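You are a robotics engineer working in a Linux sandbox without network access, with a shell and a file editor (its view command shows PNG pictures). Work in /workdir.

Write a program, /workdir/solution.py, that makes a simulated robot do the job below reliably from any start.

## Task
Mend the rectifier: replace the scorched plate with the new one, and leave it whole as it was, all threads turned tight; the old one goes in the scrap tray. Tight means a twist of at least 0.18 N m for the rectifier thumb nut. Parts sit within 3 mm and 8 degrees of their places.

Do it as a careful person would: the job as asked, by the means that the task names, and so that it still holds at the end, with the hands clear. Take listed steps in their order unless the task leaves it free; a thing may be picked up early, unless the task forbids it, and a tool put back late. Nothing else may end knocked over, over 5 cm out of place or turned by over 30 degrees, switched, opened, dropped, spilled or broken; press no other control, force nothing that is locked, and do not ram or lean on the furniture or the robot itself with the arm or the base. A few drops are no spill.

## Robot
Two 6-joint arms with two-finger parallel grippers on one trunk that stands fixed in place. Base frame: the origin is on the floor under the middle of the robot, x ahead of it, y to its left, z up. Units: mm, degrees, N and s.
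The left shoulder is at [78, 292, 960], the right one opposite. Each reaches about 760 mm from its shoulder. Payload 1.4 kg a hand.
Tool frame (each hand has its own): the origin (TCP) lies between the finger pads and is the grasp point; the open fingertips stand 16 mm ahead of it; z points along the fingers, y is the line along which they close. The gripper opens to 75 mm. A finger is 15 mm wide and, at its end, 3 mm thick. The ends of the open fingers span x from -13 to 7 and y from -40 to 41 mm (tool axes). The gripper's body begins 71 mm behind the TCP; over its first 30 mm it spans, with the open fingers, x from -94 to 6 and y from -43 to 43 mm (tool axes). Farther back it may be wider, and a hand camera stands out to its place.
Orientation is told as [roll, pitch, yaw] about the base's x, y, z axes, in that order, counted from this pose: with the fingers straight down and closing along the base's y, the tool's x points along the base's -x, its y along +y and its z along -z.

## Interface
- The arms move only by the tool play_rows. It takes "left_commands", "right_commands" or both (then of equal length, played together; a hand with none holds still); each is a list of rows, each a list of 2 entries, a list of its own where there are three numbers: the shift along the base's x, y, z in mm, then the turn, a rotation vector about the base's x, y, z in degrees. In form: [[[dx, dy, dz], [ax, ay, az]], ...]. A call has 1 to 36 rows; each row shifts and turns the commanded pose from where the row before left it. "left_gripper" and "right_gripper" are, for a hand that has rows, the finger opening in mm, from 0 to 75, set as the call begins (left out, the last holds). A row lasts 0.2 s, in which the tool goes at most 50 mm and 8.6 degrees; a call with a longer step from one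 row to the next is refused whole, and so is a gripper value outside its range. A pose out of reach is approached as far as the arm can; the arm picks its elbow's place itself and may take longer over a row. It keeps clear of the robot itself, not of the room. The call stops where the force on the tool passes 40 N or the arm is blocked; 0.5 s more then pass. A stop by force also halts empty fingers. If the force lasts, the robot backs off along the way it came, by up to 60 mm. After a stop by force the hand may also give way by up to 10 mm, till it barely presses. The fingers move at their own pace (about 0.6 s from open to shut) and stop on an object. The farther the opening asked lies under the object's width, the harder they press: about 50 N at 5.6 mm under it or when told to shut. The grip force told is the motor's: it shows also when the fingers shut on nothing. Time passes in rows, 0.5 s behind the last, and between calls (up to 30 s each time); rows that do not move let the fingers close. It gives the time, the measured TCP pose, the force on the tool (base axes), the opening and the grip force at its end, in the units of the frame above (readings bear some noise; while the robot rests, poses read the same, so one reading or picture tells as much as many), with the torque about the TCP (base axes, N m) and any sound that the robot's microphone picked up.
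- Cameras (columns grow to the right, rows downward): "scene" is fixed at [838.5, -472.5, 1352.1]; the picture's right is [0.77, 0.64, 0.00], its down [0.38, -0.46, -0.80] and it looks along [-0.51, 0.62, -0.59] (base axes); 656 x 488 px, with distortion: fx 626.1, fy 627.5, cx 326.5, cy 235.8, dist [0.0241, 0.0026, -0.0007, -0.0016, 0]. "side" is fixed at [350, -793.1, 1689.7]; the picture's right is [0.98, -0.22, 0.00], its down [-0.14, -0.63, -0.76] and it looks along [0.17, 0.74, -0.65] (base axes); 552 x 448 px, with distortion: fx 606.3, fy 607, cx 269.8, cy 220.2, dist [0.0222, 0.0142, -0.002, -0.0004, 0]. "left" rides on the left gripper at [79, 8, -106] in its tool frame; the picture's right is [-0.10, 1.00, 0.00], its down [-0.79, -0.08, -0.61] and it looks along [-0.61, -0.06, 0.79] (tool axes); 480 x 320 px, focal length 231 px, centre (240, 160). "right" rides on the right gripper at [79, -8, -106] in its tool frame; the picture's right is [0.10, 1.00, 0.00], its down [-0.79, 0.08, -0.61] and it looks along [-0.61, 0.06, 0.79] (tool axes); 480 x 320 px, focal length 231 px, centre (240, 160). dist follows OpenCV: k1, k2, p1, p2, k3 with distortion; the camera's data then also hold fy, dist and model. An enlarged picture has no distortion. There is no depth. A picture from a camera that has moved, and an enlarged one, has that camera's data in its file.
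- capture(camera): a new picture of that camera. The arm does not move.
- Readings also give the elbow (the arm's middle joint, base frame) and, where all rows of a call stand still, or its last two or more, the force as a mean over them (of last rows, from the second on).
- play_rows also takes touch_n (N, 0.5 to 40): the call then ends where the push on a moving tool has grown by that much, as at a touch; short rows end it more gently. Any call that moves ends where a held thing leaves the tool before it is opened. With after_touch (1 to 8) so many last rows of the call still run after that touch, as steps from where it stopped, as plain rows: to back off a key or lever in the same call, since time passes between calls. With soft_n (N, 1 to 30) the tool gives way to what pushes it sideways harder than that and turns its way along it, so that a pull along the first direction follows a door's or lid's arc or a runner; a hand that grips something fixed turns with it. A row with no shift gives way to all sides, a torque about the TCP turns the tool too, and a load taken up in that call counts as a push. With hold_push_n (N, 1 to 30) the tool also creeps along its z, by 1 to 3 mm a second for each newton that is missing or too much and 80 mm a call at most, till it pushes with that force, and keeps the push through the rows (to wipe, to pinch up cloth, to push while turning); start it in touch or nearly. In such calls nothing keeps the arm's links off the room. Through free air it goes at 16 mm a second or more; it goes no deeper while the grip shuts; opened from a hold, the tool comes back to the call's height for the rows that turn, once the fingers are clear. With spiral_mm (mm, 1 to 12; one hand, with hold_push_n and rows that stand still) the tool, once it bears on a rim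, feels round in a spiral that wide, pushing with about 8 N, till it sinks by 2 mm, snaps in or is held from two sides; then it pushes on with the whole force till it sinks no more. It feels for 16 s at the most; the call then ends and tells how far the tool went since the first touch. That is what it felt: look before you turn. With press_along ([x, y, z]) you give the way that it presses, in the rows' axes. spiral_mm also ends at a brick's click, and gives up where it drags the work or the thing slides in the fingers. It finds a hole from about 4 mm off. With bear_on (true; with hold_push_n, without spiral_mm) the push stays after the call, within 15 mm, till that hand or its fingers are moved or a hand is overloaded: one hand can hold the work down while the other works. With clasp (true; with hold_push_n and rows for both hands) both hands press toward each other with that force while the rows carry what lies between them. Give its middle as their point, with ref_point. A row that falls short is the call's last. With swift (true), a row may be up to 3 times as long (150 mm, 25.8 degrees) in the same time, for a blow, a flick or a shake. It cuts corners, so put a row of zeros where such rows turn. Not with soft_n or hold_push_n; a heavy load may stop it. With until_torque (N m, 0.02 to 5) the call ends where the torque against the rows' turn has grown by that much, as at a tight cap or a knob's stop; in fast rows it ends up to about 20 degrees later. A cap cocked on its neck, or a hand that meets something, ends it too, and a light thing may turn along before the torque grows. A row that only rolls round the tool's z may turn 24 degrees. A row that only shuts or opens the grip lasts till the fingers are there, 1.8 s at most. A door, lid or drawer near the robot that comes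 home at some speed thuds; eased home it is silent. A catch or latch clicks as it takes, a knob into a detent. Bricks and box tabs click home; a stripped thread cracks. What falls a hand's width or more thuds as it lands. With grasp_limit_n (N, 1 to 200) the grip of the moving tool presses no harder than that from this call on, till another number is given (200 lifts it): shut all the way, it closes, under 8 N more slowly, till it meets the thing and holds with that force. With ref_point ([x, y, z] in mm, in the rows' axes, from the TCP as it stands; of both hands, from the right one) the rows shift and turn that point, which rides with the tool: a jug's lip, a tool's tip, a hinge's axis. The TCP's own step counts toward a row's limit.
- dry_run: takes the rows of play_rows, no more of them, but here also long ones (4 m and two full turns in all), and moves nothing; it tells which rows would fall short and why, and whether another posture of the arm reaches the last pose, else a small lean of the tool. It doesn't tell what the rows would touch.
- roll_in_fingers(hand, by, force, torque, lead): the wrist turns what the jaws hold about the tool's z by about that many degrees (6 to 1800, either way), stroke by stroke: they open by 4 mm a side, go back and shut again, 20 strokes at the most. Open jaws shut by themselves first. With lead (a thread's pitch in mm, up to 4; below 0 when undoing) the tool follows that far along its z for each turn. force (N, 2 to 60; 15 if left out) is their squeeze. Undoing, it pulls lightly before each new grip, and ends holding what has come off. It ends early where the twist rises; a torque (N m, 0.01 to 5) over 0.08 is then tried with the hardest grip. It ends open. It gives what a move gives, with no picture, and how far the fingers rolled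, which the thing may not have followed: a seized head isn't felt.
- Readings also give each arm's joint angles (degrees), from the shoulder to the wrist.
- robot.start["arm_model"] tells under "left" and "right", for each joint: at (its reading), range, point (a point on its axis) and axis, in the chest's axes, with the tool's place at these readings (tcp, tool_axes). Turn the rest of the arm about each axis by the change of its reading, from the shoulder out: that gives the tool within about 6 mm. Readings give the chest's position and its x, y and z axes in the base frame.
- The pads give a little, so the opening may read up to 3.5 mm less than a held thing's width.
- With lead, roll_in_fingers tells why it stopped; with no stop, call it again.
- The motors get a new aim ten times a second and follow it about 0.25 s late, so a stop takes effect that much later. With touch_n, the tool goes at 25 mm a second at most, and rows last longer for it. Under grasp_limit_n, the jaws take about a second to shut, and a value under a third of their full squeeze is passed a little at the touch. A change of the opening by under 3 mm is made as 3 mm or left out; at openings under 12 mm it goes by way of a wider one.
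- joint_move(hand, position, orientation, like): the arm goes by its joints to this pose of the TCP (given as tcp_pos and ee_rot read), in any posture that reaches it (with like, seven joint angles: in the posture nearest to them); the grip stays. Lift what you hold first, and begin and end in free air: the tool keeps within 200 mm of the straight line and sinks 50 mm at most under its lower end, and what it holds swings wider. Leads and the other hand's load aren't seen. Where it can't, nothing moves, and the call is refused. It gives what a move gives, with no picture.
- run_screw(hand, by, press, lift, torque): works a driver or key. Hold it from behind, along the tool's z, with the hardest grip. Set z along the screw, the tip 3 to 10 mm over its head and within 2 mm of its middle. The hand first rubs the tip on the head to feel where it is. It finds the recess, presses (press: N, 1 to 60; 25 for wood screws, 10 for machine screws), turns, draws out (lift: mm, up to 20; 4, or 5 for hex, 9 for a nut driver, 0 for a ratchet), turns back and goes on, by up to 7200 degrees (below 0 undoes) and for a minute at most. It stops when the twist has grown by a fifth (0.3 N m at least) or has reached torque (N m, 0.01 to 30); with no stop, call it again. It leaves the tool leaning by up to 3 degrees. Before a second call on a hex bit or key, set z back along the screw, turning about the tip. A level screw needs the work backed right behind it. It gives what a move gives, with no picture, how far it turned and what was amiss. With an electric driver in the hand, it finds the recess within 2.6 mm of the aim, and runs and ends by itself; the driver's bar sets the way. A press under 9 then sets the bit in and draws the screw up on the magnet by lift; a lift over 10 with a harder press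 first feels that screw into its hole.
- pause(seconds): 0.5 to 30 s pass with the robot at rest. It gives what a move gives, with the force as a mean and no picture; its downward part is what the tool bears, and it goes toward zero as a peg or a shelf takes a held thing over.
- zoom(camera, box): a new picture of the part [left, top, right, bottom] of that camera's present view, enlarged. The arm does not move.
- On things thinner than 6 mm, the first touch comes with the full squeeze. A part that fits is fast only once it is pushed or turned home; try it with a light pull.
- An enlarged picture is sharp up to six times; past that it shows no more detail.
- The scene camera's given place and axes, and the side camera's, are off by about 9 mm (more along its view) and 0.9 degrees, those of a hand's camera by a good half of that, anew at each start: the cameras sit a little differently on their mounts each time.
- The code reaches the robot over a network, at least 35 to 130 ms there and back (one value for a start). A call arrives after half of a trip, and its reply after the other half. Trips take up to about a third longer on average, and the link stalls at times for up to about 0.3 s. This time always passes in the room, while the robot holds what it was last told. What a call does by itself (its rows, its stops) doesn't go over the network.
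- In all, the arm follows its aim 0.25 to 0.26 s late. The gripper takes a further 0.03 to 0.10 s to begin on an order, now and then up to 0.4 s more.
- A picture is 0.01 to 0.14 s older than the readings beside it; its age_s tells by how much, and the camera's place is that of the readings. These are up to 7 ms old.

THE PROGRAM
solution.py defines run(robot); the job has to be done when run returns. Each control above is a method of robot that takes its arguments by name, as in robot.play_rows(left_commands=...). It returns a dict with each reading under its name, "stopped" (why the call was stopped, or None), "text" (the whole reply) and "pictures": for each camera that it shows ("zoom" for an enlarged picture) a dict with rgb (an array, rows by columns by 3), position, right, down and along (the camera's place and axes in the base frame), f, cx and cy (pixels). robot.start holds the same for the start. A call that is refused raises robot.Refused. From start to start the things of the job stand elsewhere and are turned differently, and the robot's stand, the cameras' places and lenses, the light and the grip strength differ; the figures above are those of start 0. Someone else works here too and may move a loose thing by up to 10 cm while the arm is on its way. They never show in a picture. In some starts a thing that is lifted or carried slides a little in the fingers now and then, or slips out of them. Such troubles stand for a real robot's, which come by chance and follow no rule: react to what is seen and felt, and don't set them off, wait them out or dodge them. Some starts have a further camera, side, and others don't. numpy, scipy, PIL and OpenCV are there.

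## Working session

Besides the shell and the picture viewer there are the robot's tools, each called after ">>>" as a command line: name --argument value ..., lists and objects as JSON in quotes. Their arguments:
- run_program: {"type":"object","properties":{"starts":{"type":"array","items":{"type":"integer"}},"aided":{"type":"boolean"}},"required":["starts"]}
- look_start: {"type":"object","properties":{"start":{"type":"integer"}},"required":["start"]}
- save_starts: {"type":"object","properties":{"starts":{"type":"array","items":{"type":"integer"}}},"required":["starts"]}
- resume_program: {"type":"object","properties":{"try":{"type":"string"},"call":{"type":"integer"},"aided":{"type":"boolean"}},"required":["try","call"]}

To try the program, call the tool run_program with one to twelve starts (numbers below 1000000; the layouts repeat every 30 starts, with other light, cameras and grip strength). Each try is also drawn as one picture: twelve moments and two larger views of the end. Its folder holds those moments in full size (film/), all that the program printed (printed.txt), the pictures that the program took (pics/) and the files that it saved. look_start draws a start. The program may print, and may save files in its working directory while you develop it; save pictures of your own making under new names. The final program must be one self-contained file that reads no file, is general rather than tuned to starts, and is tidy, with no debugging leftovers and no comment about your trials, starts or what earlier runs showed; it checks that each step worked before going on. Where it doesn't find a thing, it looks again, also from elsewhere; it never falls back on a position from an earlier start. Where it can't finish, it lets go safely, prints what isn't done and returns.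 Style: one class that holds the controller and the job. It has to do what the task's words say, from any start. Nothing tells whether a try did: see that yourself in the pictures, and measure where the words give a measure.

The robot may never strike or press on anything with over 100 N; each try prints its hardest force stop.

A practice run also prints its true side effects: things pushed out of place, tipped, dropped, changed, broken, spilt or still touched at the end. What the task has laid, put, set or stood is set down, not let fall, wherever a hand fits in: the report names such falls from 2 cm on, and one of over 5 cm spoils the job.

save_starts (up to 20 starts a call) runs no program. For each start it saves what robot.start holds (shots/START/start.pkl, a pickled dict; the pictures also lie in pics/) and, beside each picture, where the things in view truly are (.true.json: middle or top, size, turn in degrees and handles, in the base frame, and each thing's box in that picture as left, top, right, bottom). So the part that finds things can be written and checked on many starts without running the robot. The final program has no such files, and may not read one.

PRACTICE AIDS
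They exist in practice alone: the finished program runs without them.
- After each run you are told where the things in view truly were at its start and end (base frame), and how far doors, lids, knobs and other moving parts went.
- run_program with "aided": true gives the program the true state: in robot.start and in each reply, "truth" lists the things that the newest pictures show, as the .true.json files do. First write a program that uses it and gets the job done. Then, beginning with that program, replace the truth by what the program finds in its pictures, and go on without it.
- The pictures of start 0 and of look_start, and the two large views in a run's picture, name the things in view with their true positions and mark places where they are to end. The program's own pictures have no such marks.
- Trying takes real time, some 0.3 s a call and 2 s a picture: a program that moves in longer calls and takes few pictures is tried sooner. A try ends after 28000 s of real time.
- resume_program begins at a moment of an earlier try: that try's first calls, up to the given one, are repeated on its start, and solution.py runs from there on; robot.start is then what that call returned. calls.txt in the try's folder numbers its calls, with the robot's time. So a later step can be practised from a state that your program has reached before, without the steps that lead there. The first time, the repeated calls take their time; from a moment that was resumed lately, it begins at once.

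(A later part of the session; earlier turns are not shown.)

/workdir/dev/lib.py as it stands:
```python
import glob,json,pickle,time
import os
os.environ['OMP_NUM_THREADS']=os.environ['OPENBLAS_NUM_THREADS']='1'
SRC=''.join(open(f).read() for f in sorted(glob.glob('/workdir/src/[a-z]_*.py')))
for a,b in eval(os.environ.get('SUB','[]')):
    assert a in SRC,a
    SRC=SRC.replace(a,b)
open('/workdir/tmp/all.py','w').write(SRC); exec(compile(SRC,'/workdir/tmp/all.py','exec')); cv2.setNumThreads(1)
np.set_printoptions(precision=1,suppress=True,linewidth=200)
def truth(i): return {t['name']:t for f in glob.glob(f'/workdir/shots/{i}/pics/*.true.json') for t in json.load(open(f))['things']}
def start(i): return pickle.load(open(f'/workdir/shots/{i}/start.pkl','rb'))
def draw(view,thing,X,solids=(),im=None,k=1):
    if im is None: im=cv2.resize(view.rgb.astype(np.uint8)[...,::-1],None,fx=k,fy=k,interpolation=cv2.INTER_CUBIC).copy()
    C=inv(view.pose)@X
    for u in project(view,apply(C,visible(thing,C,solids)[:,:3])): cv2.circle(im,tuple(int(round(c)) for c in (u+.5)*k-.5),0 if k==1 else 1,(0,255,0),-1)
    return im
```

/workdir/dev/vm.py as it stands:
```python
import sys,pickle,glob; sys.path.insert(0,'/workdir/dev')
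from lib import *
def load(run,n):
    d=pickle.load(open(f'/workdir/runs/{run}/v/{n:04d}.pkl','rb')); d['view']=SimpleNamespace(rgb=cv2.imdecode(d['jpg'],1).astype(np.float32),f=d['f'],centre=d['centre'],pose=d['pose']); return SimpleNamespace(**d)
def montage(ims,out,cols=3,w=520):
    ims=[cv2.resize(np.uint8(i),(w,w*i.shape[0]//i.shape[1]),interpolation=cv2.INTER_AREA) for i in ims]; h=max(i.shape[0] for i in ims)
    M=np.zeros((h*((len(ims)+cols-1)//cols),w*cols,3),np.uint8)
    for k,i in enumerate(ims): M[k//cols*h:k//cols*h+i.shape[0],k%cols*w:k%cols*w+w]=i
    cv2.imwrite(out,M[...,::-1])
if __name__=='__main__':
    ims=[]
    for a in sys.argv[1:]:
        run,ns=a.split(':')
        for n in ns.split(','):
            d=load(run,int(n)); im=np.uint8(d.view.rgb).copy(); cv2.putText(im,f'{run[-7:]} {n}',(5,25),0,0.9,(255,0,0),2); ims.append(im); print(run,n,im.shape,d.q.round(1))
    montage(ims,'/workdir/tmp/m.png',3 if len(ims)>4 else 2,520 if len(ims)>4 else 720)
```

>>> run_program --starts '[151,153,155,156,159,161,163,164,168,169,172,176]' --aided false

```text
start 151: the program ran to its end; ended at 1043 s after 466 calls; force stops 0; side effects: none; picture: runs/033_start151/film.png
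truly, at the start (base frame, mm): black lug middle [503.0, 93.0, 776.0], turned -45.0 degrees; rectifier plate middle [513.0, 103.0, 784.0], turned -45.0 degrees; rectifier plate middle [513.0, 103.0, 800.0], turned -45.0 degrees; new plate middle [403.0, 205.0, 760.0], turned -45.0 degrees; rectifier plate middle [513.0, 103.0, 832.0], turned -45.0 degrees; red lug middle [503.0, 93.0, 840.0], turned -45.0 degrees; stack insulator middle [513.0, 103.0, 848.0], turned -45.0 degrees; pressure ring middle [513.0, 103.0, 856.0], turned -45.0 degrees; rectifier thumb nut middle [513.0, 103.0, 867.0], turned -45.0 degrees; scorched plate middle [513.0, 103.0, 816.0], turned -45.0 degrees; scrap top [551.0, -53.0, 744.0], turned -32.0 degrees; plate rest middle [403.0, 205.0, 751.0], turned -45.0 degrees; vacuum tube middle [442.0, 350.0, 785.0], turned -45.0 degrees; vacuum tube middle [477.0, 315.0, 787.0], turned -45.0 degrees; vacuum tube middle [513.0, 280.0, 789.0], turned -45.0 degrees; rectifier block middle [513.0, 103.0, 809.0], turned -45.0 degrees
truly, at the end (base frame, mm): black lug middle [503.0, 94.0, 776.0], turned -46.0 degrees; rectifier plate middle [513.0, 103.0, 784.0], turned -46.0 degrees; rectifier plate middle [513.0, 103.0, 800.0], turned -46.0 degrees; new plate middle [513.0, 103.0, 816.0], turned -46.0 degrees; rectifier plate middle [513.0, 103.0, 832.0], turned -48.0 degrees; red lug middle [503.0, 94.0, 840.0], turned -48.0 degrees; stack insulator middle [513.0, 103.0, 848.0], turned -55.0 degrees; pressure ring middle [513.0, 103.0, 856.0], turned -42.0 degrees; rectifier thumb nut middle [513.0, 103.0, 867.0], turned -105.0 degrees; scorched plate middle [550.0, -51.0, 748.0], turned -36.0 degrees; scrap top [551.0, -53.0, 744.0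], turned -32.0 degrees; plate rest middle [401.0, 205.0, 751.0], turned -45.0 degrees; rectifier block middle [513.0, 103.0, 809.0], turned -46.0 degrees; vacuum tube middle [513.0, 280.0, 789.0], turned -45.0 degrees; vacuum tube middle [477.0, 315.0, 787.0], turned -45.0 degrees; vacuum tube middle [548.0, 244.0, 785.0], turned -45.0 degrees
truly, parts that move: winder spindle turns from 0 (shut) to 360 (open) degrees: 0 at the start, 0 to 0 on the way, 0 at the end
The rectifier is mended.

start 153: the program ran to its end; ended at 938 s after 427 calls; force stops 0; side effects: none; picture: runs/033_start153/film.png
truly, at the start (base frame, mm): black lug middle [468.0, 199.0, 776.0], turned -45.0 degrees; rectifier plate middle [477.0, 209.0, 784.0], turned -45.0 degrees; plate spacer middle [477.0, 209.0, 792.0], turned -45.0 degrees; rectifier plate middle [477.0, 209.0, 800.0], turned -45.0 degrees; plate spacer middle [477.0, 209.0, 808.0], turned -45.0 degrees; new plate middle [368.0, 311.0, 760.0], turned -45.0 degrees; plate spacer middle [477.0, 209.0, 824.0], turned -45.0 degrees; rectifier plate middle [477.0, 209.0, 832.0], turned -45.0 degrees; red lug middle [468.0, 199.0, 840.0], turned -45.0 degrees; stack insulator middle [477.0, 209.0, 848.0], turned -45.0 degrees; pressure ring middle [477.0, 209.0, 856.0], turned -45.0 degrees; rectifier thumb nut middle [477.0, 209.0, 867.0], turned -45.0 degrees; scorched plate middle [477.0, 209.0, 816.0], turned -45.0 degrees; scrap top [555.0, 105.0, 744.0], turned -51.0 degrees; plate rest middle [368.0, 311.0, 751.0], turned -45.0 degrees; vacuum tube middle [442.0, 421.0, 787.0], turned -45.0 degrees
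truly, at the end (base frame, mm): black lug middle [467.0, 199.0, 776.0], turned -46.0 degrees; rectifier plate middle [477.0, 208.0, 784.0], turned -46.0 degrees; plate spacer middle [477.0, 208.0, 792.0], turned -46.0 degrees; rectifier plate middle [477.0, 208.0, 800.0], turned -46.0 degrees; plate spacer middle [477.0, 208.0, 808.0], turned -46.0 degrees; new plate middle [477.0, 208.0, 816.0], turned -46.0 degrees; plate spacer middle [478.0, 208.0, 824.0], turned -36.0 degrees; rectifier plate middle [477.0, 209.0, 832.0], turned -47.0 degrees; red lug middle [467.0, 200.0, 840.0], turned -47.0 degrees; stack insulator middle [478.0, 209.0, 848.0], turned -39.0 degrees; pressure ring middle [477.0, 209.0, 856.0], turned -48.0 degrees; rectifier thumb nut middle [477.0, 209.0, 867.0], turned -117.0 degrees; scorched plate middle [555.0, 104.0, 748.0], turned -23.0 degrees; scrap top [555.0, 105.0, 744.0], turned -51.0 degrees; plate rest middle [367.0, 312.0, 751.0], turned -45.0 degrees; rectifier block middle [477.0, 209.0, 809.0], turned -46.0 degrees
Trouble: the fingers missed the plate
The rectifier is mended.

start 155: the program ran to its end; ended at 933 s after 427 calls; force stops 0; side effects: none; picture: runs/033_start155/film.png
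truly, at the start (base frame, mm): black lug middle [468.0, 128.0, 776.0], turned -45.0 degrees; rectifier plate middle [477.0, 138.0, 784.0], turned -45.0 degrees; rectifier plate middle [477.0, 138.0, 800.0], turned -45.0 degrees; new plate middle [368.0, 240.0, 760.0], turned -45.0 degrees; rectifier plate middle [477.0, 138.0, 832.0], turned -45.0 degrees; red lug middle [468.0, 128.0, 840.0], turned -45.0 degrees; stack insulator middle [477.0, 138.0, 848.0], turned -45.0 degrees; pressure ring middle [477.0, 138.0, 856.0], turned -45.0 degrees; rectifier thumb nut middle [477.0, 138.0, 867.0], turned -45.0 degrees; scorched plate middle [477.0, 138.0, 816.0], turned -45.0 degrees; scrap top [575.0, -2.0, 744.0], turned -49.0 degrees; vacuum tube middle [407.0, 385.0, 785.0], turned -45.0 degrees; plate rest middle [368.0, 240.0, 751.0], turned -45.0 degrees; vacuum tube middle [442.0, 350.0, 787.0], turned -45.0 degrees; vacuum tube middle [477.0, 315.0, 789.0], turned -45.0 degrees; vacuum tube middle [513.0, 279.0, 785.0], turned -45.0 degrees
truly, at the end (base frame, mm): black lug middle [468.0, 128.0, 776.0], turned -45.0 degrees; rectifier plate middle [477.0, 138.0, 784.0], turned -45.0 degrees; rectifier plate middle [477.0, 138.0, 800.0], turned -45.0 degrees; new plate middle [477.0, 137.0, 816.0], turned -46.0 degrees; rectifier plate middle [478.0, 138.0, 832.0], turned -46.0 degrees; red lug middle [468.0, 128.0, 840.0], turned -46.0 degrees; stack insulator middle [478.0, 138.0, 848.0], turned -49.0 degrees; pressure ring middle [478.0, 138.0, 856.0], turned -40.0 degrees; rectifier thumb nut middle [477.0, 138.0, 867.0], turned -98.0 degrees; scorched plate middle [565.0, 5.0, 748.0], turned -31.0 degrees; scrap top [575.0, -2.0, 744.0], turned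 -49.0 degrees; plate rest middle [367.0, 241.0, 751.0], turned -45.0 degrees; rectifier block middle [477.0, 138.0, 809.0], turned -45.0 degrees; vacuum tube middle [477.0, 315.0, 789.0], turned -45.0 degrees; vacuum tube middle [513.0, 279.0, 785.0], turned -45.0 degrees; vacuum tube middle [442.0, 350.0, 787.0], turned -45.0 degrees
truly, parts that move: winder spindle turns from 0 (shut) to 360 (open) degrees: 0 at the start, 0 to 0 on the way, 0 at the end; counter reset key slides from 0 (shut) to 2 (open) mm: -0 at the start, -0 to -0 on the way, -0 at the end; winder crank turns from 0 (shut) to 360 (open) degrees: 0 at the start, 0 to 0 on the way, 0 at the end
The rectifier is mended.

start 156: the program ran to its end; ended at 192 s after 100 calls; force stops 3, the hardest at 46 N; side effects: none; picture: runs/033_start156/film.png
truly, at the start (base frame, mm): black lug middle [503.0, 164.0, 776.0], turned -45.0 degrees; rectifier plate middle [513.0, 173.0, 784.0], turned -45.0 degrees; rectifier plate middle [513.0, 173.0, 800.0], turned -45.0 degrees; new plate middle [403.0, 276.0, 760.0], turned -45.0 degrees; rectifier plate middle [513.0, 173.0, 832.0], turned -45.0 degrees; red lug middle [503.0, 164.0, 840.0], turned -45.0 degrees; stack insulator middle [513.0, 173.0, 848.0], turned -45.0 degrees; pressure ring middle [513.0, 173.0, 856.0], turned -45.0 degrees; rectifier thumb nut middle [513.0, 173.0, 867.0], turned -45.0 degrees; scorched plate middle [513.0, 173.0, 816.0], turned -45.0 degrees; scrap top [649.0, 86.0, 744.0], turned -22.0 degrees; plate rest middle [403.0, 276.0, 751.0], turned -45.0 degrees; vacuum tube middle [442.0, 421.0, 785.0], turned -45.0 degrees; vacuum tube middle [477.0, 386.0, 787.0], turned -45.0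 degrees; vacuum tube middle [513.0, 350.0, 789.0], turned -45.0 degrees; vacuum tube middle [548.0, 315.0, 785.0], turned -45.0 degrees
truly, at the end (base frame, mm): black lug middle [503.0, 164.0, 776.0], turned -45.0 degrees; rectifier plate middle [513.0, 173.0, 784.0], turned -45.0 degrees; rectifier plate middle [513.0, 173.0, 800.0], turned -45.0 degrees; new plate middle [403.0, 276.0, 760.0], turned -45.0 degrees; rectifier plate middle [513.0, 173.0, 832.0], turned -45.0 degrees; red lug middle [503.0, 164.0, 840.0], turned -45.0 degrees; stack insulator middle [513.0, 173.0, 848.0], turned -45.0 degrees; pressure ring middle [513.0, 173.0, 856.0], turned -45.0 degrees; rectifier thumb nut middle [513.0, 173.0, 867.0], turned -45.0 degrees; scorched plate middle [513.0, 173.0, 816.0], turned -45.0 degrees; scrap top [649.0, 86.0, 744.0], turned -22.0 degrees; plate rest middle [403.0, 276.0, 751.0], turned -45.0 degrees; vacuum tube middle [442.0, 421.0, 785.0], turned -45.0 degrees; vacuum tube middle [477.0, 386.0, 787.0], turned -45.0 degrees; vacuum tube middle [513.0, 350.0, 789.0], turned -45.0 degrees; rectifier block middle [513.0, 173.0, 809.0], turned -45.0 degrees
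Trouble: the bench is out of reach
Trouble: stopped in row 12 (left hand): the force on the tool passed its limit at 45 N (the readings are from after the stop); the commanded pose is now the measured one
Trouble: the bench is out of reach
Trouble: stopped in row 12 (left hand): the force on the tool passed its limit at 46 N (the readings are from after the stop); the commanded pose is now the measured one
Trouble: the bench is out of reach
Trouble: stopped in row 10 (left hand): the force on the tool passed its limit at 40 N (the readings are from after the stop); the commanded pose is now the measured one
Not done: calibrate, survey bench, take apart, scrap old plate, put together, withdraw

start 159: the program ran to its end; ended at 1017 s after 448 calls; force stops 0; side effects: none; picture: runs/033_start159/film.png
truly, at the start (base frame, mm): black lug middle [503.0, 164.0, 776.0], turned -45.0 degrees; rectifier plate middle [513.0, 173.0, 784.0], turned -45.0 degrees; rectifier plate middle [513.0, 173.0, 800.0], turned -45.0 degrees; new plate middle [403.0, 276.0, 760.0], turned -45.0 degrees; rectifier plate middle [513.0, 173.0, 832.0], turned -45.0 degrees; red lug middle [503.0, 164.0, 840.0], turned -45.0 degrees; stack insulator middle [513.0, 173.0, 848.0], turned -45.0 degrees; pressure ring middle [513.0, 173.0, 856.0], turned -45.0 degrees; rectifier thumb nut middle [513.0, 173.0, 867.0], turned -45.0 degrees; scorched plate middle [513.0, 173.0, 816.0], turned -45.0 degrees; scrap top [458.0, 66.0, 744.0], turned -43.0 degrees; plate rest middle [403.0, 276.0, 751.0], turned -45.0 degrees; vacuum tube middle [442.0, 421.0, 785.0], turned -45.0 degrees; vacuum tube middle [477.0, 386.0, 787.0], turned -45.0 degrees; vacuum tube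 middle [513.0, 350.0, 789.0], turned -45.0 degrees; scrap tray middle [458.0, 66.0, 751.0], turned -43.0 degrees
truly, at the end (base frame, mm): black lug middle [503.0, 164.0, 776.0], turned -46.0 degrees; rectifier plate middle [512.0, 173.0, 784.0], turned -46.0 degrees; rectifier plate middle [512.0, 173.0, 800.0], turned -46.0 degrees; new plate middle [513.0, 173.0, 816.0], turned -46.0 degrees; rectifier plate middle [513.0, 174.0, 832.0], turned -45.0 degrees; red lug middle [503.0, 164.0, 840.0], turned -45.0 degrees; stack insulator middle [513.0, 173.0, 848.0], turned -53.0 degrees; pressure ring middle [513.0, 174.0, 856.0], turned -50.0 degrees; rectifier thumb nut middle [513.0, 174.0, 867.0], turned -106.0 degrees; scorched plate middle [459.0, 70.0, 748.0], turned -31.0 degrees; scrap top [458.0, 66.0, 744.0], turned -43.0 degrees; plate rest middle [402.0, 276.0, 751.0], turned -45.0 degrees; rectifier block middle [513.0, 174.0, 809.0], turned -46.0 degrees; vacuum tube middle [513.0, 350.0, 789.0], turned -45.0 degrees; vacuum tube middle [548.0, 315.0, 785.0], turned -45.0 degrees; vacuum tube middle [477.0, 386.0, 787.0], turned -45.0 degrees
The rectifier is mended.

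start 161: the program ran to its end; ended at 1071 s after 494 calls; force stops 0; side effects: none; picture: runs/033_start161/film.png
truly, at the start (base frame, mm): black lug middle [503.0, 93.0, 776.0], turned -45.0 degrees; rectifier plate middle [513.0, 103.0, 784.0], turned -45.0 degrees; rectifier plate middle [513.0, 103.0, 800.0], turned -45.0 degrees; new plate middle [403.0, 205.0, 760.0], turned -45.0 degrees; rectifier plate middle [513.0, 103.0, 832.0], turned -45.0 degrees; red lug middle [503.0, 93.0, 840.0], turned -45.0 degrees; stack insulator middle [513.0, 103.0, 848.0], turned -45.0 degrees; pressure ring middle [513.0, 103.0, 856.0], turned -45.0 degrees; rectifier thumb nut middle [513.0, 103.0, 867.0], turned -45.0 degrees; scorched plate middle [513.0, 103.0, 816.0], turned -45.0 degrees; scrap top [611.0, -49.0, 744.0], turned -69.0 degrees; plate rest middle [403.0, 205.0, 751.0], turned -45.0 degrees; vacuum tube middle [442.0, 350.0, 785.0], turned -45.0 degrees; vacuum tube middle [477.0, 315.0, 787.0], turned -45.0 degrees; vacuum tube middle [513.0, 280.0, 789.0], turned -45.0 degrees; vacuum tube middle [548.0, 244.0, 785.0], turned -45.0 degrees
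truly, at the end (base frame, mm): black lug middle [504.0, 94.0, 776.0], turned -46.0 degrees; rectifier plate middle [513.0, 103.0, 784.0], turned -46.0 degrees; rectifier plate middle [513.0, 103.0, 800.0], turned -46.0 degrees; new plate middle [513.0, 102.0, 816.0], turned -46.0 degrees; rectifier plate middle [513.0, 103.0, 832.0], turned -46.0 degrees; red lug middle [504.0, 93.0, 840.0], turned -45.0 degrees; stack insulator middle [513.0, 103.0, 848.0], turned -44.0 degrees; pressure ring middle [513.0, 102.0, 856.0], turned -39.0 degrees; rectifier thumb nut middle [513.0, 103.0, 867.0], turned -93.0 degrees; scorched plate middle [613.0, -48.0, 748.0], turned -33.0 degrees; scrap top [611.0, -49.0, 744.0], turned -69.0 degrees; plate rest middle [401.0, 206.0, 751.0], turned -45.0 degrees; rectifier block middle [513.0, 103.0, 809.0], turned -46.0 degrees; vacuum tube middle [513.0, 280.0, 789.0], turned -45.0 degrees; vacuum tube middle [548.0, 244.0, 785.0], turned -45.0 degrees; vacuum tube middle [477.0, 315.0, 787.0], turned -45.0 degrees
truly, parts that move: winder spindle turns from 0 (shut) to 360 (open) degrees: 0 at the start, 0 to 0 on the way, 0 at the end; counter reset key slides from 0 (shut) to 2 (open) mm: -0 at the start, -0 to -0 on the way, -0 at the end; winder crank turns from 0 (shut) to 360 (open) degrees: 0 at the start, 0 to 0 on the way, 0 at the end
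The rectifier is mended.

start 163: the program ran to its end; ended at 556 s after 237 calls; force stops 0; side effects: sr block was pushed out of place; picture: runs/033_start163/film.png
truly, at the start (base frame, mm): black lug middle [468.0, 199.0, 776.0], turned -45.0 degrees; rectifier plate middle [477.0, 209.0, 784.0], turned -45.0 degrees; rectifier plate middle [477.0, 209.0, 800.0], turned -45.0 degrees; new plate middle [368.0, 311.0, 760.0], turned -45.0 degrees; rectifier plate middle [477.0, 209.0, 832.0], turned -45.0 degrees; red lug middle [468.0, 199.0, 840.0], turned -45.0 degrees; stack insulator middle [477.0, 209.0, 848.0], turned -45.0 degrees; pressure ring middle [477.0, 209.0, 856.0], turned -45.0 degrees; rectifier thumb nut middle [477.0, 209.0, 867.0], turned -45.0 degrees; scorched plate middle [477.0, 209.0, 816.0], turned -45.0 degrees; scrap top [593.0, 79.0, 744.0], turned -31.0 degrees; vacuum tube middle [407.0, 456.0, 785.0], turned -45.0 degrees; vacuum tube middle [442.0, 421.0, 787.0], turned -45.0 degrees; plate rest middle [368.0, 311.0, 751.0], turned -45.0 degrees; vacuum tube middle [477.0, 385.0, 789.0], turned -45.0 degrees; vacuum tube middle [513.0, 350.0, 785.0], turned -45.0 degrees
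truly, at the end (base frame, mm): black lug middle [420.0, 239.0, 776.0], turned -146.0 degrees; rectifier plate middle [427.0, 228.0, 784.0], turned -56.0 degrees; rectifier plate middle [427.0, 229.0, 800.0], turned -44.0 degrees; plate spacer middle [427.0, 229.0, 808.0], turned -48.0 degrees; new plate middle [343.0, 281.0, 746.0], turned -52.0 degrees; plate spacer middle [464.0, 92.0, 744.0], turned -69.0 degrees; rectifier plate middle [310.0, 237.0, 744.0], turned -45.0 degrees; red lug middle [341.0, 196.0, 744.0], turned -45.0 degrees; stack insulator middle [433.0, 111.0, 744.0], turned -72.0 degrees; pressure ring middle [375.0, 167.0, 744.0], turned -72.0 degrees; rectifier thumb nut middle [401.0, 140.0, 747.0], turned -97.0 degrees; scorched plate middle [587.0, 82.0, 748.0], turned -23.0 degrees; scrap top [593.0, 79.0, 744.0], turned -31.0 degrees; plate rest middle [369.0, 314.0, 751.0], turned -46.0 degrees; rectifier block middle [427.0, 228.0, 809.0], turned -49.0 degrees; vacuum tube middle [477.0, 385.0, 789.0], turned -45.0 degrees
truly, parts that move: winder spindle turns from 0 (shut) to 360 (open) degrees: 0 at the start, 0 to 0 on the way, 0 at the end; counter reset key slides from 0 (shut) to 2 (open) mm: -0 at the start, -0 to -0 on the way, -0 at the end; winder crank turns from 0 (shut) to 360 (open) degrees: 0 at the start, 0 to 0 on the way, 0 at the end
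Trouble: the scorched plate does not show in the tray
Trouble: stopped in row 13 (left hand): the arm was blocked; the commanded pose is now the measured one
Trouble: stopped in row 8 (left hand): the held thing left the tool; the commanded pose is now the measured one
Trouble: the hand cannot get at the new plate
Trouble: the hand cannot get at the new plate
Trouble: the hand cannot get at the new plate
Not done: put together, withdraw

start 164: the program ran to its end; ended at 971 s after 419 calls; force stops 0; side effects: none; picture: runs/033_start164/film.png
truly, at the start (base frame, mm): black lug middle [432.0, 93.0, 776.0], turned -45.0 degrees; rectifier plate middle [442.0, 103.0, 784.0], turned -45.0 degrees; plate spacer middle [442.0, 103.0, 792.0], turned -45.0 degrees; rectifier plate middle [442.0, 103.0, 800.0], turned -45.0 degrees; plate spacer middle [442.0, 103.0, 808.0], turned -45.0 degrees; new plate middle [332.0, 205.0, 760.0], turned -45.0 degrees; plate spacer middle [442.0, 103.0, 824.0], turned -45.0 degrees; rectifier plate middle [442.0, 103.0, 832.0], turned -45.0 degrees; red lug middle [432.0, 93.0, 840.0], turned -45.0 degrees; stack insulator middle [442.0, 103.0, 848.0], turned -45.0 degrees; pressure ring middle [442.0, 103.0, 856.0], turned -45.0 degrees; rectifier thumb nut middle [442.0, 103.0, 867.0], turned -45.0 degrees; scorched plate middle [442.0, 103.0, 816.0], turned -45.0 degrees; scrap top [510.0, -83.0, 744.0], turned -17.0 degrees; vacuum tube middle [406.0, 315.0, 787.0], turned -45.0 degrees; vacuum tube middle [371.0, 350.0, 785.0], turned -45.0 degrees
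truly, at the end (base frame, mm): black lug middle [432.0, 93.0, 776.0], turned -46.0 degrees; rectifier plate middle [442.0, 103.0, 784.0], turned -46.0 degrees; plate spacer middle [442.0, 103.0, 792.0], turned -46.0 degrees; rectifier plate middle [442.0, 103.0, 800.0], turned -46.0 degrees; plate spacer middle [442.0, 103.0, 808.0], turned -46.0 degrees; new plate middle [442.0, 102.0, 816.0], turned -46.0 degrees; plate spacer middle [442.0, 102.0, 824.0], turned -37.0 degrees; rectifier plate middle [442.0, 102.0, 832.0], turned -46.0 degrees; red lug middle [432.0, 93.0, 840.0], turned -48.0 degrees; stack insulator middle [442.0, 102.0, 848.0], turned -41.0 degrees; pressure ring middle [442.0, 102.0, 856.0], turned -41.0 degrees; rectifier thumb nut middle [442.0, 102.0, 867.0], turned -95.0 degrees; scorched plate middle [511.0, -85.0, 748.0], turned -40.0 degrees; scrap top [510.0, -83.0, 744.0], turned -17.0 degrees; plate rest middle [331.0, 205.0, 751.0], turned -45.0 degrees; vacuum tube middle [442.0, 279.0, 789.0], turned -45.0 degrees
The rectifier is mended.

start 168: the program ran to its end; ended at 971 s after 452 calls; force stops 0; side effects: none; picture: runs/033_start168/film.png
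truly, at the start (base frame, mm): black lug middle [468.0, 128.0, 776.0], turned -45.0 degrees; rectifier plate middle [477.0, 138.0, 784.0], turned -45.0 degrees; rectifier plate middle [477.0, 138.0, 800.0], turned -45.0 degrees; new plate middle [368.0, 240.0, 760.0], turned -45.0 degrees; rectifier plate middle [477.0, 138.0, 832.0], turned -45.0 degrees; red lug middle [468.0, 128.0, 840.0], turned -45.0 degrees; stack insulator middle [477.0, 138.0, 848.0], turned -45.0 degrees; pressure ring middle [477.0, 138.0, 856.0], turned -45.0 degrees; rectifier thumb nut middle [477.0, 138.0, 867.0], turned -45.0 degrees; scorched plate middle [477.0, 138.0, 816.0], turned -45.0 degrees; scrap top [574.0, 38.0, 744.0], turned -30.0 degrees; plate rest middle [368.0, 240.0, 751.0], turned -45.0 degrees; vacuum tube middle [477.0, 315.0, 789.0], turned -45.0 degrees; vacuum tube middle [442.0, 350.0, 787.0], turned -45.0 degrees; vacuum tube middle [407.0, 385.0, 785.0], turned -45.0 degrees; vacuum tube middle [513.0, 279.0, 785.0], turned -45.0 degrees
truly, at the end (base frame, mm): black lug middle [468.0, 132.0, 776.0], turned -48.0 degrees; rectifier plate middle [478.0, 141.0, 784.0], turned -48.0 degrees; rectifier plate middle [478.0, 141.0, 800.0], turned -48.0 degrees; new plate middle [478.0, 140.0, 816.0], turned -48.0 degrees; rectifier plate middle [478.0, 141.0, 832.0], turned -49.0 degrees; red lug middle [468.0, 132.0, 840.0], turned -49.0 degrees; stack insulator middle [479.0, 141.0, 848.0], turned -48.0 degrees; pressure ring middle [478.0, 141.0, 856.0], turned -42.0 degrees; rectifier thumb nut middle [478.0, 141.0, 867.0], turned -111.0 degrees; scorched plate middle [560.0, 40.0, 748.0], turned -20.0 degrees; scrap top [575.0, 38.0, 744.0], turned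 -30.0 degrees; plate rest middle [366.0, 239.0, 751.0], turned -45.0 degrees; rectifier block middle [478.0, 141.0, 809.0], turned -48.0 degrees; vacuum tube middle [477.0, 315.0, 789.0], turned -45.0 degrees; vacuum tube middle [513.0, 279.0, 785.0], turned -45.0 degrees; vacuum tube middle [442.0, 350.0, 787.0], turned -45.0 degrees
truly, parts that move: winder spindle turns from 0 (shut) to 360 (open) degrees: 0 at the start, 0 to 0 on the way, 0 at the end; counter reset key slides from 0 (shut) to 2 (open) mm: -0 at the start, -0 to -0 on the way, -0 at the end
The rectifier is mended.

start 169: the program ran to its end; ended at 950 s after 434 calls; force stops 0; side effects: none; picture: runs/033_start169/film.png
truly, at the start (base frame, mm): black lug middle [432.0, 22.0, 776.0], turned -45.0 degrees; rectifier plate middle [442.0, 32.0, 784.0], turned -45.0 degrees; plate spacer middle [442.0, 32.0, 792.0], turned -45.0 degrees; rectifier plate middle [442.0, 32.0, 800.0], turned -45.0 degrees; plate spacer middle [442.0, 32.0, 808.0], turned -45.0 degrees; new plate middle [332.0, 134.0, 760.0], turned -45.0 degrees; plate spacer middle [442.0, 32.0, 824.0], turned -45.0 degrees; rectifier plate middle [442.0, 32.0, 832.0], turned -45.0 degrees; red lug middle [432.0, 22.0, 840.0], turned -45.0 degrees; stack insulator middle [442.0, 32.0, 848.0], turned -45.0 degrees; pressure ring middle [442.0, 32.0, 856.0], turned -45.0 degrees; rectifier thumb nut middle [442.0, 32.0, 867.0], turned -45.0 degrees; scorched plate middle [442.0, 32.0, 816.0], turned -45.0 degrees; scrap top [543.0, -115.0, 744.0], turned -73.0 degrees; plate rest middle [332.0, 134.0, 751.0], turned -45.0 degrees; vacuum tube middle [406.0, 244.0, 787.0], turned -45.0 degrees
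truly, at the end (base frame, mm): black lug middle [432.0, 22.0, 776.0], turned -45.0 degrees; rectifier plate middle [442.0, 32.0, 784.0], turned -45.0 degrees; plate spacer middle [442.0, 32.0, 792.0], turned -45.0 degrees; rectifier plate middle [442.0, 32.0, 800.0], turned -45.0 degrees; new plate middle [441.0, 32.0, 816.0], turned -45.0 degrees; rectifier plate middle [442.0, 32.0, 832.0], turned -46.0 degrees; red lug middle [432.0, 22.0, 840.0], turned -46.0 degrees; stack insulator middle [442.0, 32.0, 848.0], turned -44.0 degrees; pressure ring middle [442.0, 32.0, 856.0], turned -42.0 degrees; rectifier thumb nut middle [442.0, 32.0, 867.0], turned -90.0 degrees; scorched plate middle [547.0, -122.0, 748.0], turned -31.0 degrees; scrap top [543.0, -115.0, 744.0], turned -73.0 degrees; plate rest middle [331.0, 135.0, 751.0], turned -45.0 degrees; vacuum tube middle [442.0, 209.0, 789.0], turned -45.0 degrees; vacuum tube middle [406.0, 244.0, 787.0], turned -45.0 degrees; vacuum tube middle [477.0, 173.0, 785.0], turned -45.0 degrees
truly, parts that move: winder spindle turns from 0 (shut) to 360 (open) degrees: 0 at the start, 0 to 0 on the way, 0 at the end; counter reset key slides from 0 (shut) to 2 (open) mm: -0 at the start, -0 to -0 on the way, -0 at the end; winder crank turns from 0 (shut) to 360 (open) degrees: 0 at the start, 0 to 0 on the way, 0 at the end
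The rectifier is mended.

start 172: the program ran to its end; ended at 151 s after 74 calls; force stops 0; side effects: none; picture: runs/033_start172/film.png
truly, at the start (base frame, mm): black lug middle [538.0, 199.0, 776.0], turned -45.0 degrees; rectifier plate middle [548.0, 209.0, 784.0], turned -45.0 degrees; plate spacer middle [548.0, 209.0, 792.0], turned -45.0 degrees; rectifier plate middle [548.0, 209.0, 800.0], turned -45.0 degrees; plate spacer middle [548.0, 209.0, 808.0], turned -45.0 degrees; new plate middle [438.0, 311.0, 760.0], turned -45.0 degrees; plate spacer middle [548.0, 209.0, 824.0], turned -45.0 degrees; rectifier plate middle [548.0, 209.0, 832.0], turned -45.0 degrees; red lug middle [538.0, 199.0, 840.0], turned -45.0 degrees; stack insulator middle [548.0, 209.0, 848.0], turned -45.0 degrees; pressure ring middle [548.0, 209.0, 856.0], turned -45.0 degrees; rectifier thumb nut middle [548.0, 209.0, 867.0], turned -45.0 degrees; scorched plate middle [548.0, 209.0, 816.0], turned -45.0 degrees; scrap top [611.0, 76.0, 744.0], turned -70.0 degrees; plate rest middle [438.0, 311.0, 751.0], turned -45.0 degrees; vacuum tube middle [477.0, 456.0, 785.0], turned -45.0 degrees
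truly, at the end (base frame, mm): black lug middle [538.0, 199.0, 776.0], turned -45.0 degrees; rectifier plate middle [548.0, 209.0, 784.0], turned -45.0 degrees; plate spacer middle [548.0, 209.0, 792.0], turned -45.0 degrees; rectifier plate middle [548.0, 209.0, 800.0], turned -45.0 degrees; plate spacer middle [548.0, 209.0, 808.0], turned -45.0 degrees; new plate middle [438.0, 311.0, 760.0], turned -45.0 degrees; plate spacer middle [548.0, 209.0, 824.0], turned -45.0 degrees; rectifier plate middle [548.0, 209.0, 832.0], turned -45.0 degrees; red lug middle [538.0, 199.0, 840.0], turned -45.0 degrees; stack insulator middle [548.0, 209.0, 848.0], turned -45.0 degrees; pressure ring middle [548.0, 209.0, 856.0], turned -45.0 degrees; rectifier thumb nut middle [548.0, 209.0, 867.0], turned -45.0 degrees; scorched plate middle [548.0, 209.0, 816.0], turned -45.0 degrees; scrap top [611.0, 76.0, 744.0], turned -70.0 degrees; plate rest middle [438.0, 311.0, 751.0], turned -45.0 degrees; rectifier block middle [548.0, 209.0, 809.0], turned -45.0 degrees
Trouble: stopped in row 13 (left hand): the arm was blocked; the commanded pose is now the measured one
Trouble: stopped in row 17 (left hand): the arm was blocked; the commanded pose is now the measured one
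Trouble: stopped in row 16 (left hand): the arm was blocked; the commanded pose is now the measured one
Trouble: stopped in row 13 (left hand): the arm was blocked; the commanded pose is now the measured one
Trouble: stopped in row 13 (left hand): the arm was blocked; the commanded pose is now the measured one
Trouble: stopped in row 6 (left hand): the arm was blocked; the commanded pose is now the measured one
Not done: survey bench, take apart, scrap old plate, put together, withdraw

start 176: the program ran to its end; ended at 978 s after 439 calls; force stops 0; side effects: none; picture: runs/033_start176/film.png
truly, at the start (base frame, mm): black lug middle [468.0, 129.0, 776.0], turned -45.0 degrees; rectifier plate middle [477.0, 138.0, 784.0], turned -45.0 degrees; rectifier plate middle [477.0, 138.0, 800.0], turned -45.0 degrees; new plate middle [368.0, 241.0, 760.0], turned -45.0 degrees; rectifier plate middle [477.0, 138.0, 832.0], turned -45.0 degrees; red lug middle [468.0, 129.0, 840.0], turned -45.0 degrees; stack insulator middle [477.0, 138.0, 848.0], turned -45.0 degrees; pressure ring middle [477.0, 138.0, 856.0], turned -45.0 degrees; rectifier thumb nut middle [477.0, 138.0, 867.0], turned -45.0 degrees; scorched plate middle [477.0, 138.0, 816.0], turned -45.0 degrees; scrap top [544.0, -14.0, 744.0], turned -50.0 degrees; plate rest middle [368.0, 241.0, 751.0], turned -45.0 degrees; rectifier block middle [477.0, 138.0, 809.0], turned -45.0 degrees; vacuum tube middle [442.0, 350.0, 787.0], turned -45.0 degrees; vacuum tube middle [477.0, 315.0, 789.0], turned -45.0 degrees; vacuum tube middle [406.0, 386.0, 785.0], turned -45.0 degrees
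truly, at the end (base frame, mm): black lug middle [467.0, 128.0, 776.0], turned -46.0 degrees; rectifier plate middle [477.0, 138.0, 784.0], turned -46.0 degrees; rectifier plate middle [477.0, 138.0, 800.0], turned -46.0 degrees; new plate middle [477.0, 138.0, 816.0], turned -46.0 degrees; rectifier plate middle [477.0, 138.0, 832.0], turned -47.0 degrees; red lug middle [467.0, 129.0, 840.0], turned -50.0 degrees; stack insulator middle [477.0, 138.0, 848.0], turned -40.0 degrees; pressure ring middle [477.0, 138.0, 856.0], turned -41.0 degrees; rectifier thumb nut middle [477.0, 137.0, 867.0], turned -104.0 degrees; scorched plate middle [526.0, 1.0, 748.0], turned -53.0 degrees; scrap top [544.0, -14.0, 744.0], turned -50.0 degrees; plate rest middle [366.0, 240.0, 751.0], turned -45.0 degrees; rectifier block middle [477.0, 137.0, 809.0], turned -46.0 degrees; vacuum tube middle [477.0, 315.0, 789.0], turned -45.0 degrees; vacuum tube middle [513.0, 280.0, 785.0], turned -45.0 degrees; vacuum tube middle [442.0, 350.0, 787.0], turned -45.0 degrees
truly, parts that move: winder spindle turns from 0 (shut) to 360 (open) degrees: 0 at the start, 0 to 0 on the way, 0 at the end; counter reset key slides from 0 (shut) to 2 (open) mm: -0 at the start, -0 to -0 on the way, -0 at the end
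The rectifier is mended.
```

```bash
cd /workdir; ls runs/033_start156 runs/033_start156/pics | head -40; head -c 5000 runs/033_start156/calls.txt
```

```text
runs/033_start156:
calls.txt
film
film.png
pics
printed.txt
solution.py

runs/033_start156/pics:
000_left.json
000_left.png
000_right.json
000_right.png
000_scene.json
000_scene.png
000_side.json
000_side.png
002_scene.json
002_scene.png
004_zoom.json
004_zoom.png
005_zoom.json
005_zoom.png
008_zoom.json
008_zoom.png
009_zoom.json
009_zoom.png
011_scene.json
011_scene.png
013_zoom.json
013_zoom.png
014_zoom.json
014_zoom.png
017_zoom.json
017_zoom.png
020_zoom.json
020_zoom.png
022_zoom.json
022_zoom.png
023_scene.json
1 4.2 s play_rows
2 4.3 s capture
3 8.1 s play_rows
4 8.2 s zoom
5 10.6 s zoom
6 15.1 s play_rows
7 15.2 s zoom
8 17.0 s zoom
9 19.0 s capture
10 23.1 s play_rows
11 23.1 s zoom
12 25.3 s zoom
13 29.8 s play_rows
14 29.9 s zoom
15 34.8 s play_rows
16 34.9 s zoom
17 38.6 s play_rows
18 38.7 s zoom
19 39.7 s capture
20 43.0 s play_rows
21 43.0 s zoom
22 45.2 s zoom
23 49.2 s play_rows
24 49.3 s zoom
25 54.6 s play_rows
26 54.7 s zoom
27 58.6 s play_rows
28 58.6 s zoom
29 64.0 s play_rows
30 64.0 s zoom
31 66.2 s play_rows
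32 66.3 s zoom
33 68.4 s play_rows
34 68.5 s zoom
35 72.1 s play_rows
36 72.2 s capture
37 76.6 s play_rows
38 76.7 s zoom
39 80.8 s play_rows
40 80.8 s zoom
41 82.8 s capture
42 85.5 s play_rows
43 85.6 s zoom
44 87.1 s zoom
45 91.3 s play_rows
46 91.4 s zoom
47 96.8 s play_rows
48 96.9 s zoom
49 100.2 s play_rows
50 100.3 s zoom
51 101.1 s capture
52 104.2 s play_rows
53 104.3 s zoom
54 105.6 s zoom
55 109.6 s play_rows
56 109.6 s zoom
57 115.1 s play_rows
58 115.2 s zoom
59 118.5 s play_rows
60 118.5 s zoom
61 123.5 s play_rows
62 123.5 s zoom
63 125.6 s play_rows
64 125.7 s zoom
65 127.8 s play_rows
66 127.9 s zoom
67 131.4 s play_rows
68 131.5 s capture
69 135.8 s play_rows
70 135.8 s zoom
71 139.4 s play_rows
72 139.5 s zoom
73 141.1 s capture
74 143.7 s play_rows
75 143.8 s zoom
76 145.4 s zoom
77 149.3 s play_rows
78 149.4 s zoom
79 154.5 s play_rows
80 154.6 s zoom
81 157.9 s play_rows
82 158.0 s zoom
83 158.7 s capture
84 161.8 s play_rows
85 161.9 s zoom
86 163.3 s zoom
87 167.1 s play_rows
88 167.2 s zoom
89 172.5 s play_rows
90 172.6 s zoom
91 176.0 s play_rows
92 176.1 s zoom
93 180.9 s play_rows
94 181.0 s zoom
95 183.1 s play_rows
96 183.2 s zoom
97 185.3 s play_rows
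98 185.4 s zoom
99 188.1 s play_rows
100 191.8 s play_rows
```

View /workdir/runs/033_start156/film.png

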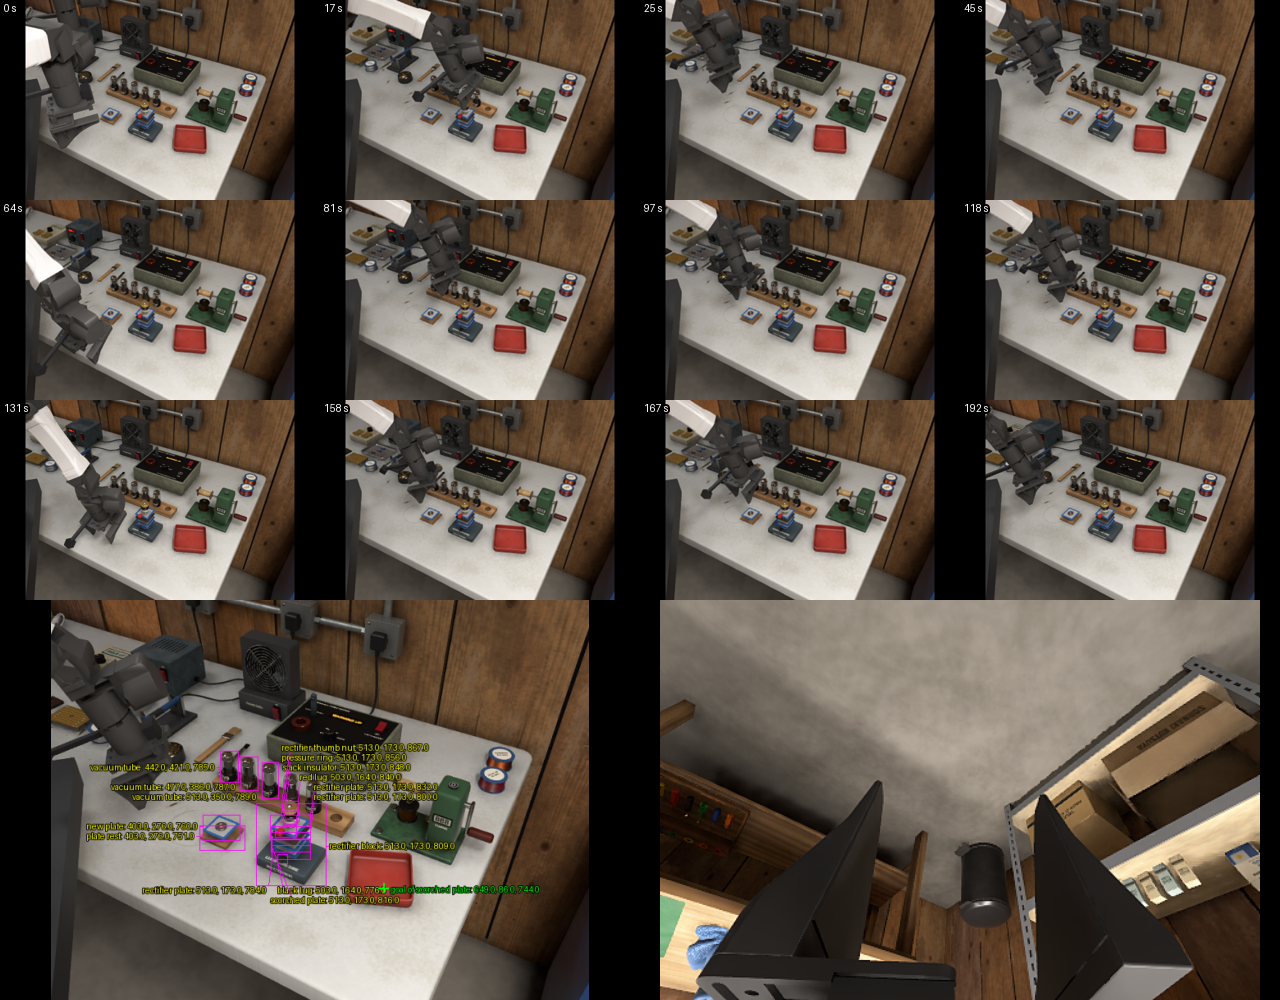

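```bash
cd /workdir && cat > dev/pm.py <<'E'
"""montage of a harness-free run's pictures: run:n,n"""
import sys,glob; sys.path.insert(0,'/workdir/dev')
from vm import *
ims=[]
for a in sys.argv[1:]:
    run,ns=a.split(':')
    for n in ns.split(','):
        f=sorted(glob.glob(f'/workdir/runs/{run}/pics/{int(n):03d}_*.png'))[0]
        im=cv2.imread(f)[...,::-1].copy(); cv2.putText(im,f'{run[-3:]} {f.split("/")[-1][:-4]}',(5,25),0,0.9,(255,0,0),2); ims.append(im)
montage(ims,'/workdir/tmp/m.png',3 if len(ims)>4 else 2,520 if len(ims)>4 else 720)
E
ls runs/033_start156/pics | grep png | tr '\n' ' '; cat runs/033_start156/pics/004_zoom.json; python dev/pm.py 033_start156:2,4,5,8,9,11,13,14,17 && echo ok
```

```text
000_left.png 000_right.png 000_scene.png 000_side.png 002_scene.png 004_zoom.png 005_zoom.png 008_zoom.png 009_zoom.png 011_scene.png 013_zoom.png 014_zoom.png 017_zoom.png 020_zoom.png 022_zoom.png 023_scene.png 025_zoom.png 026_zoom.png 029_zoom.png 032_zoom.png 034_zoom.png 037_zoom.png 039_zoom.png 041_zoom.png 044_scene.png 046_zoom.png 049_zoom.png 050_side.png 052_zoom.png 053_zoom.png 056_zoom.png 059_zoom.png 061_zoom.png 062_scene.png 064_zoom.png 065_zoom.png 068_zoom.png 070_zoom.png 073_zoom.png 075_zoom.png 078_zoom.png 080_zoom.png 082_scene.png 084_zoom.png 087_zoom.png 088_side.png 090_zoom.png 091_zoom.png 094_zoom.png 096_zoom.png 099_zoom.png 100_scene.png 102_zoom.png 103_zoom.png 106_zoom.png 108_zoom.png 111_zoom.png 113_zoom.png 115_zoom.png 118_zoom.png {"position": [224.9, 268.4, 1028.9], "right": [0.3102, 0.9502, 0.0295], "down": [0.5063, -0.1914, 0.8409], "along": [0.8047, -0.2459, -0.5405], "f": 474.5, "cx": 235.9, "cy": 281.0, "age_s": 0.018}ok
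```

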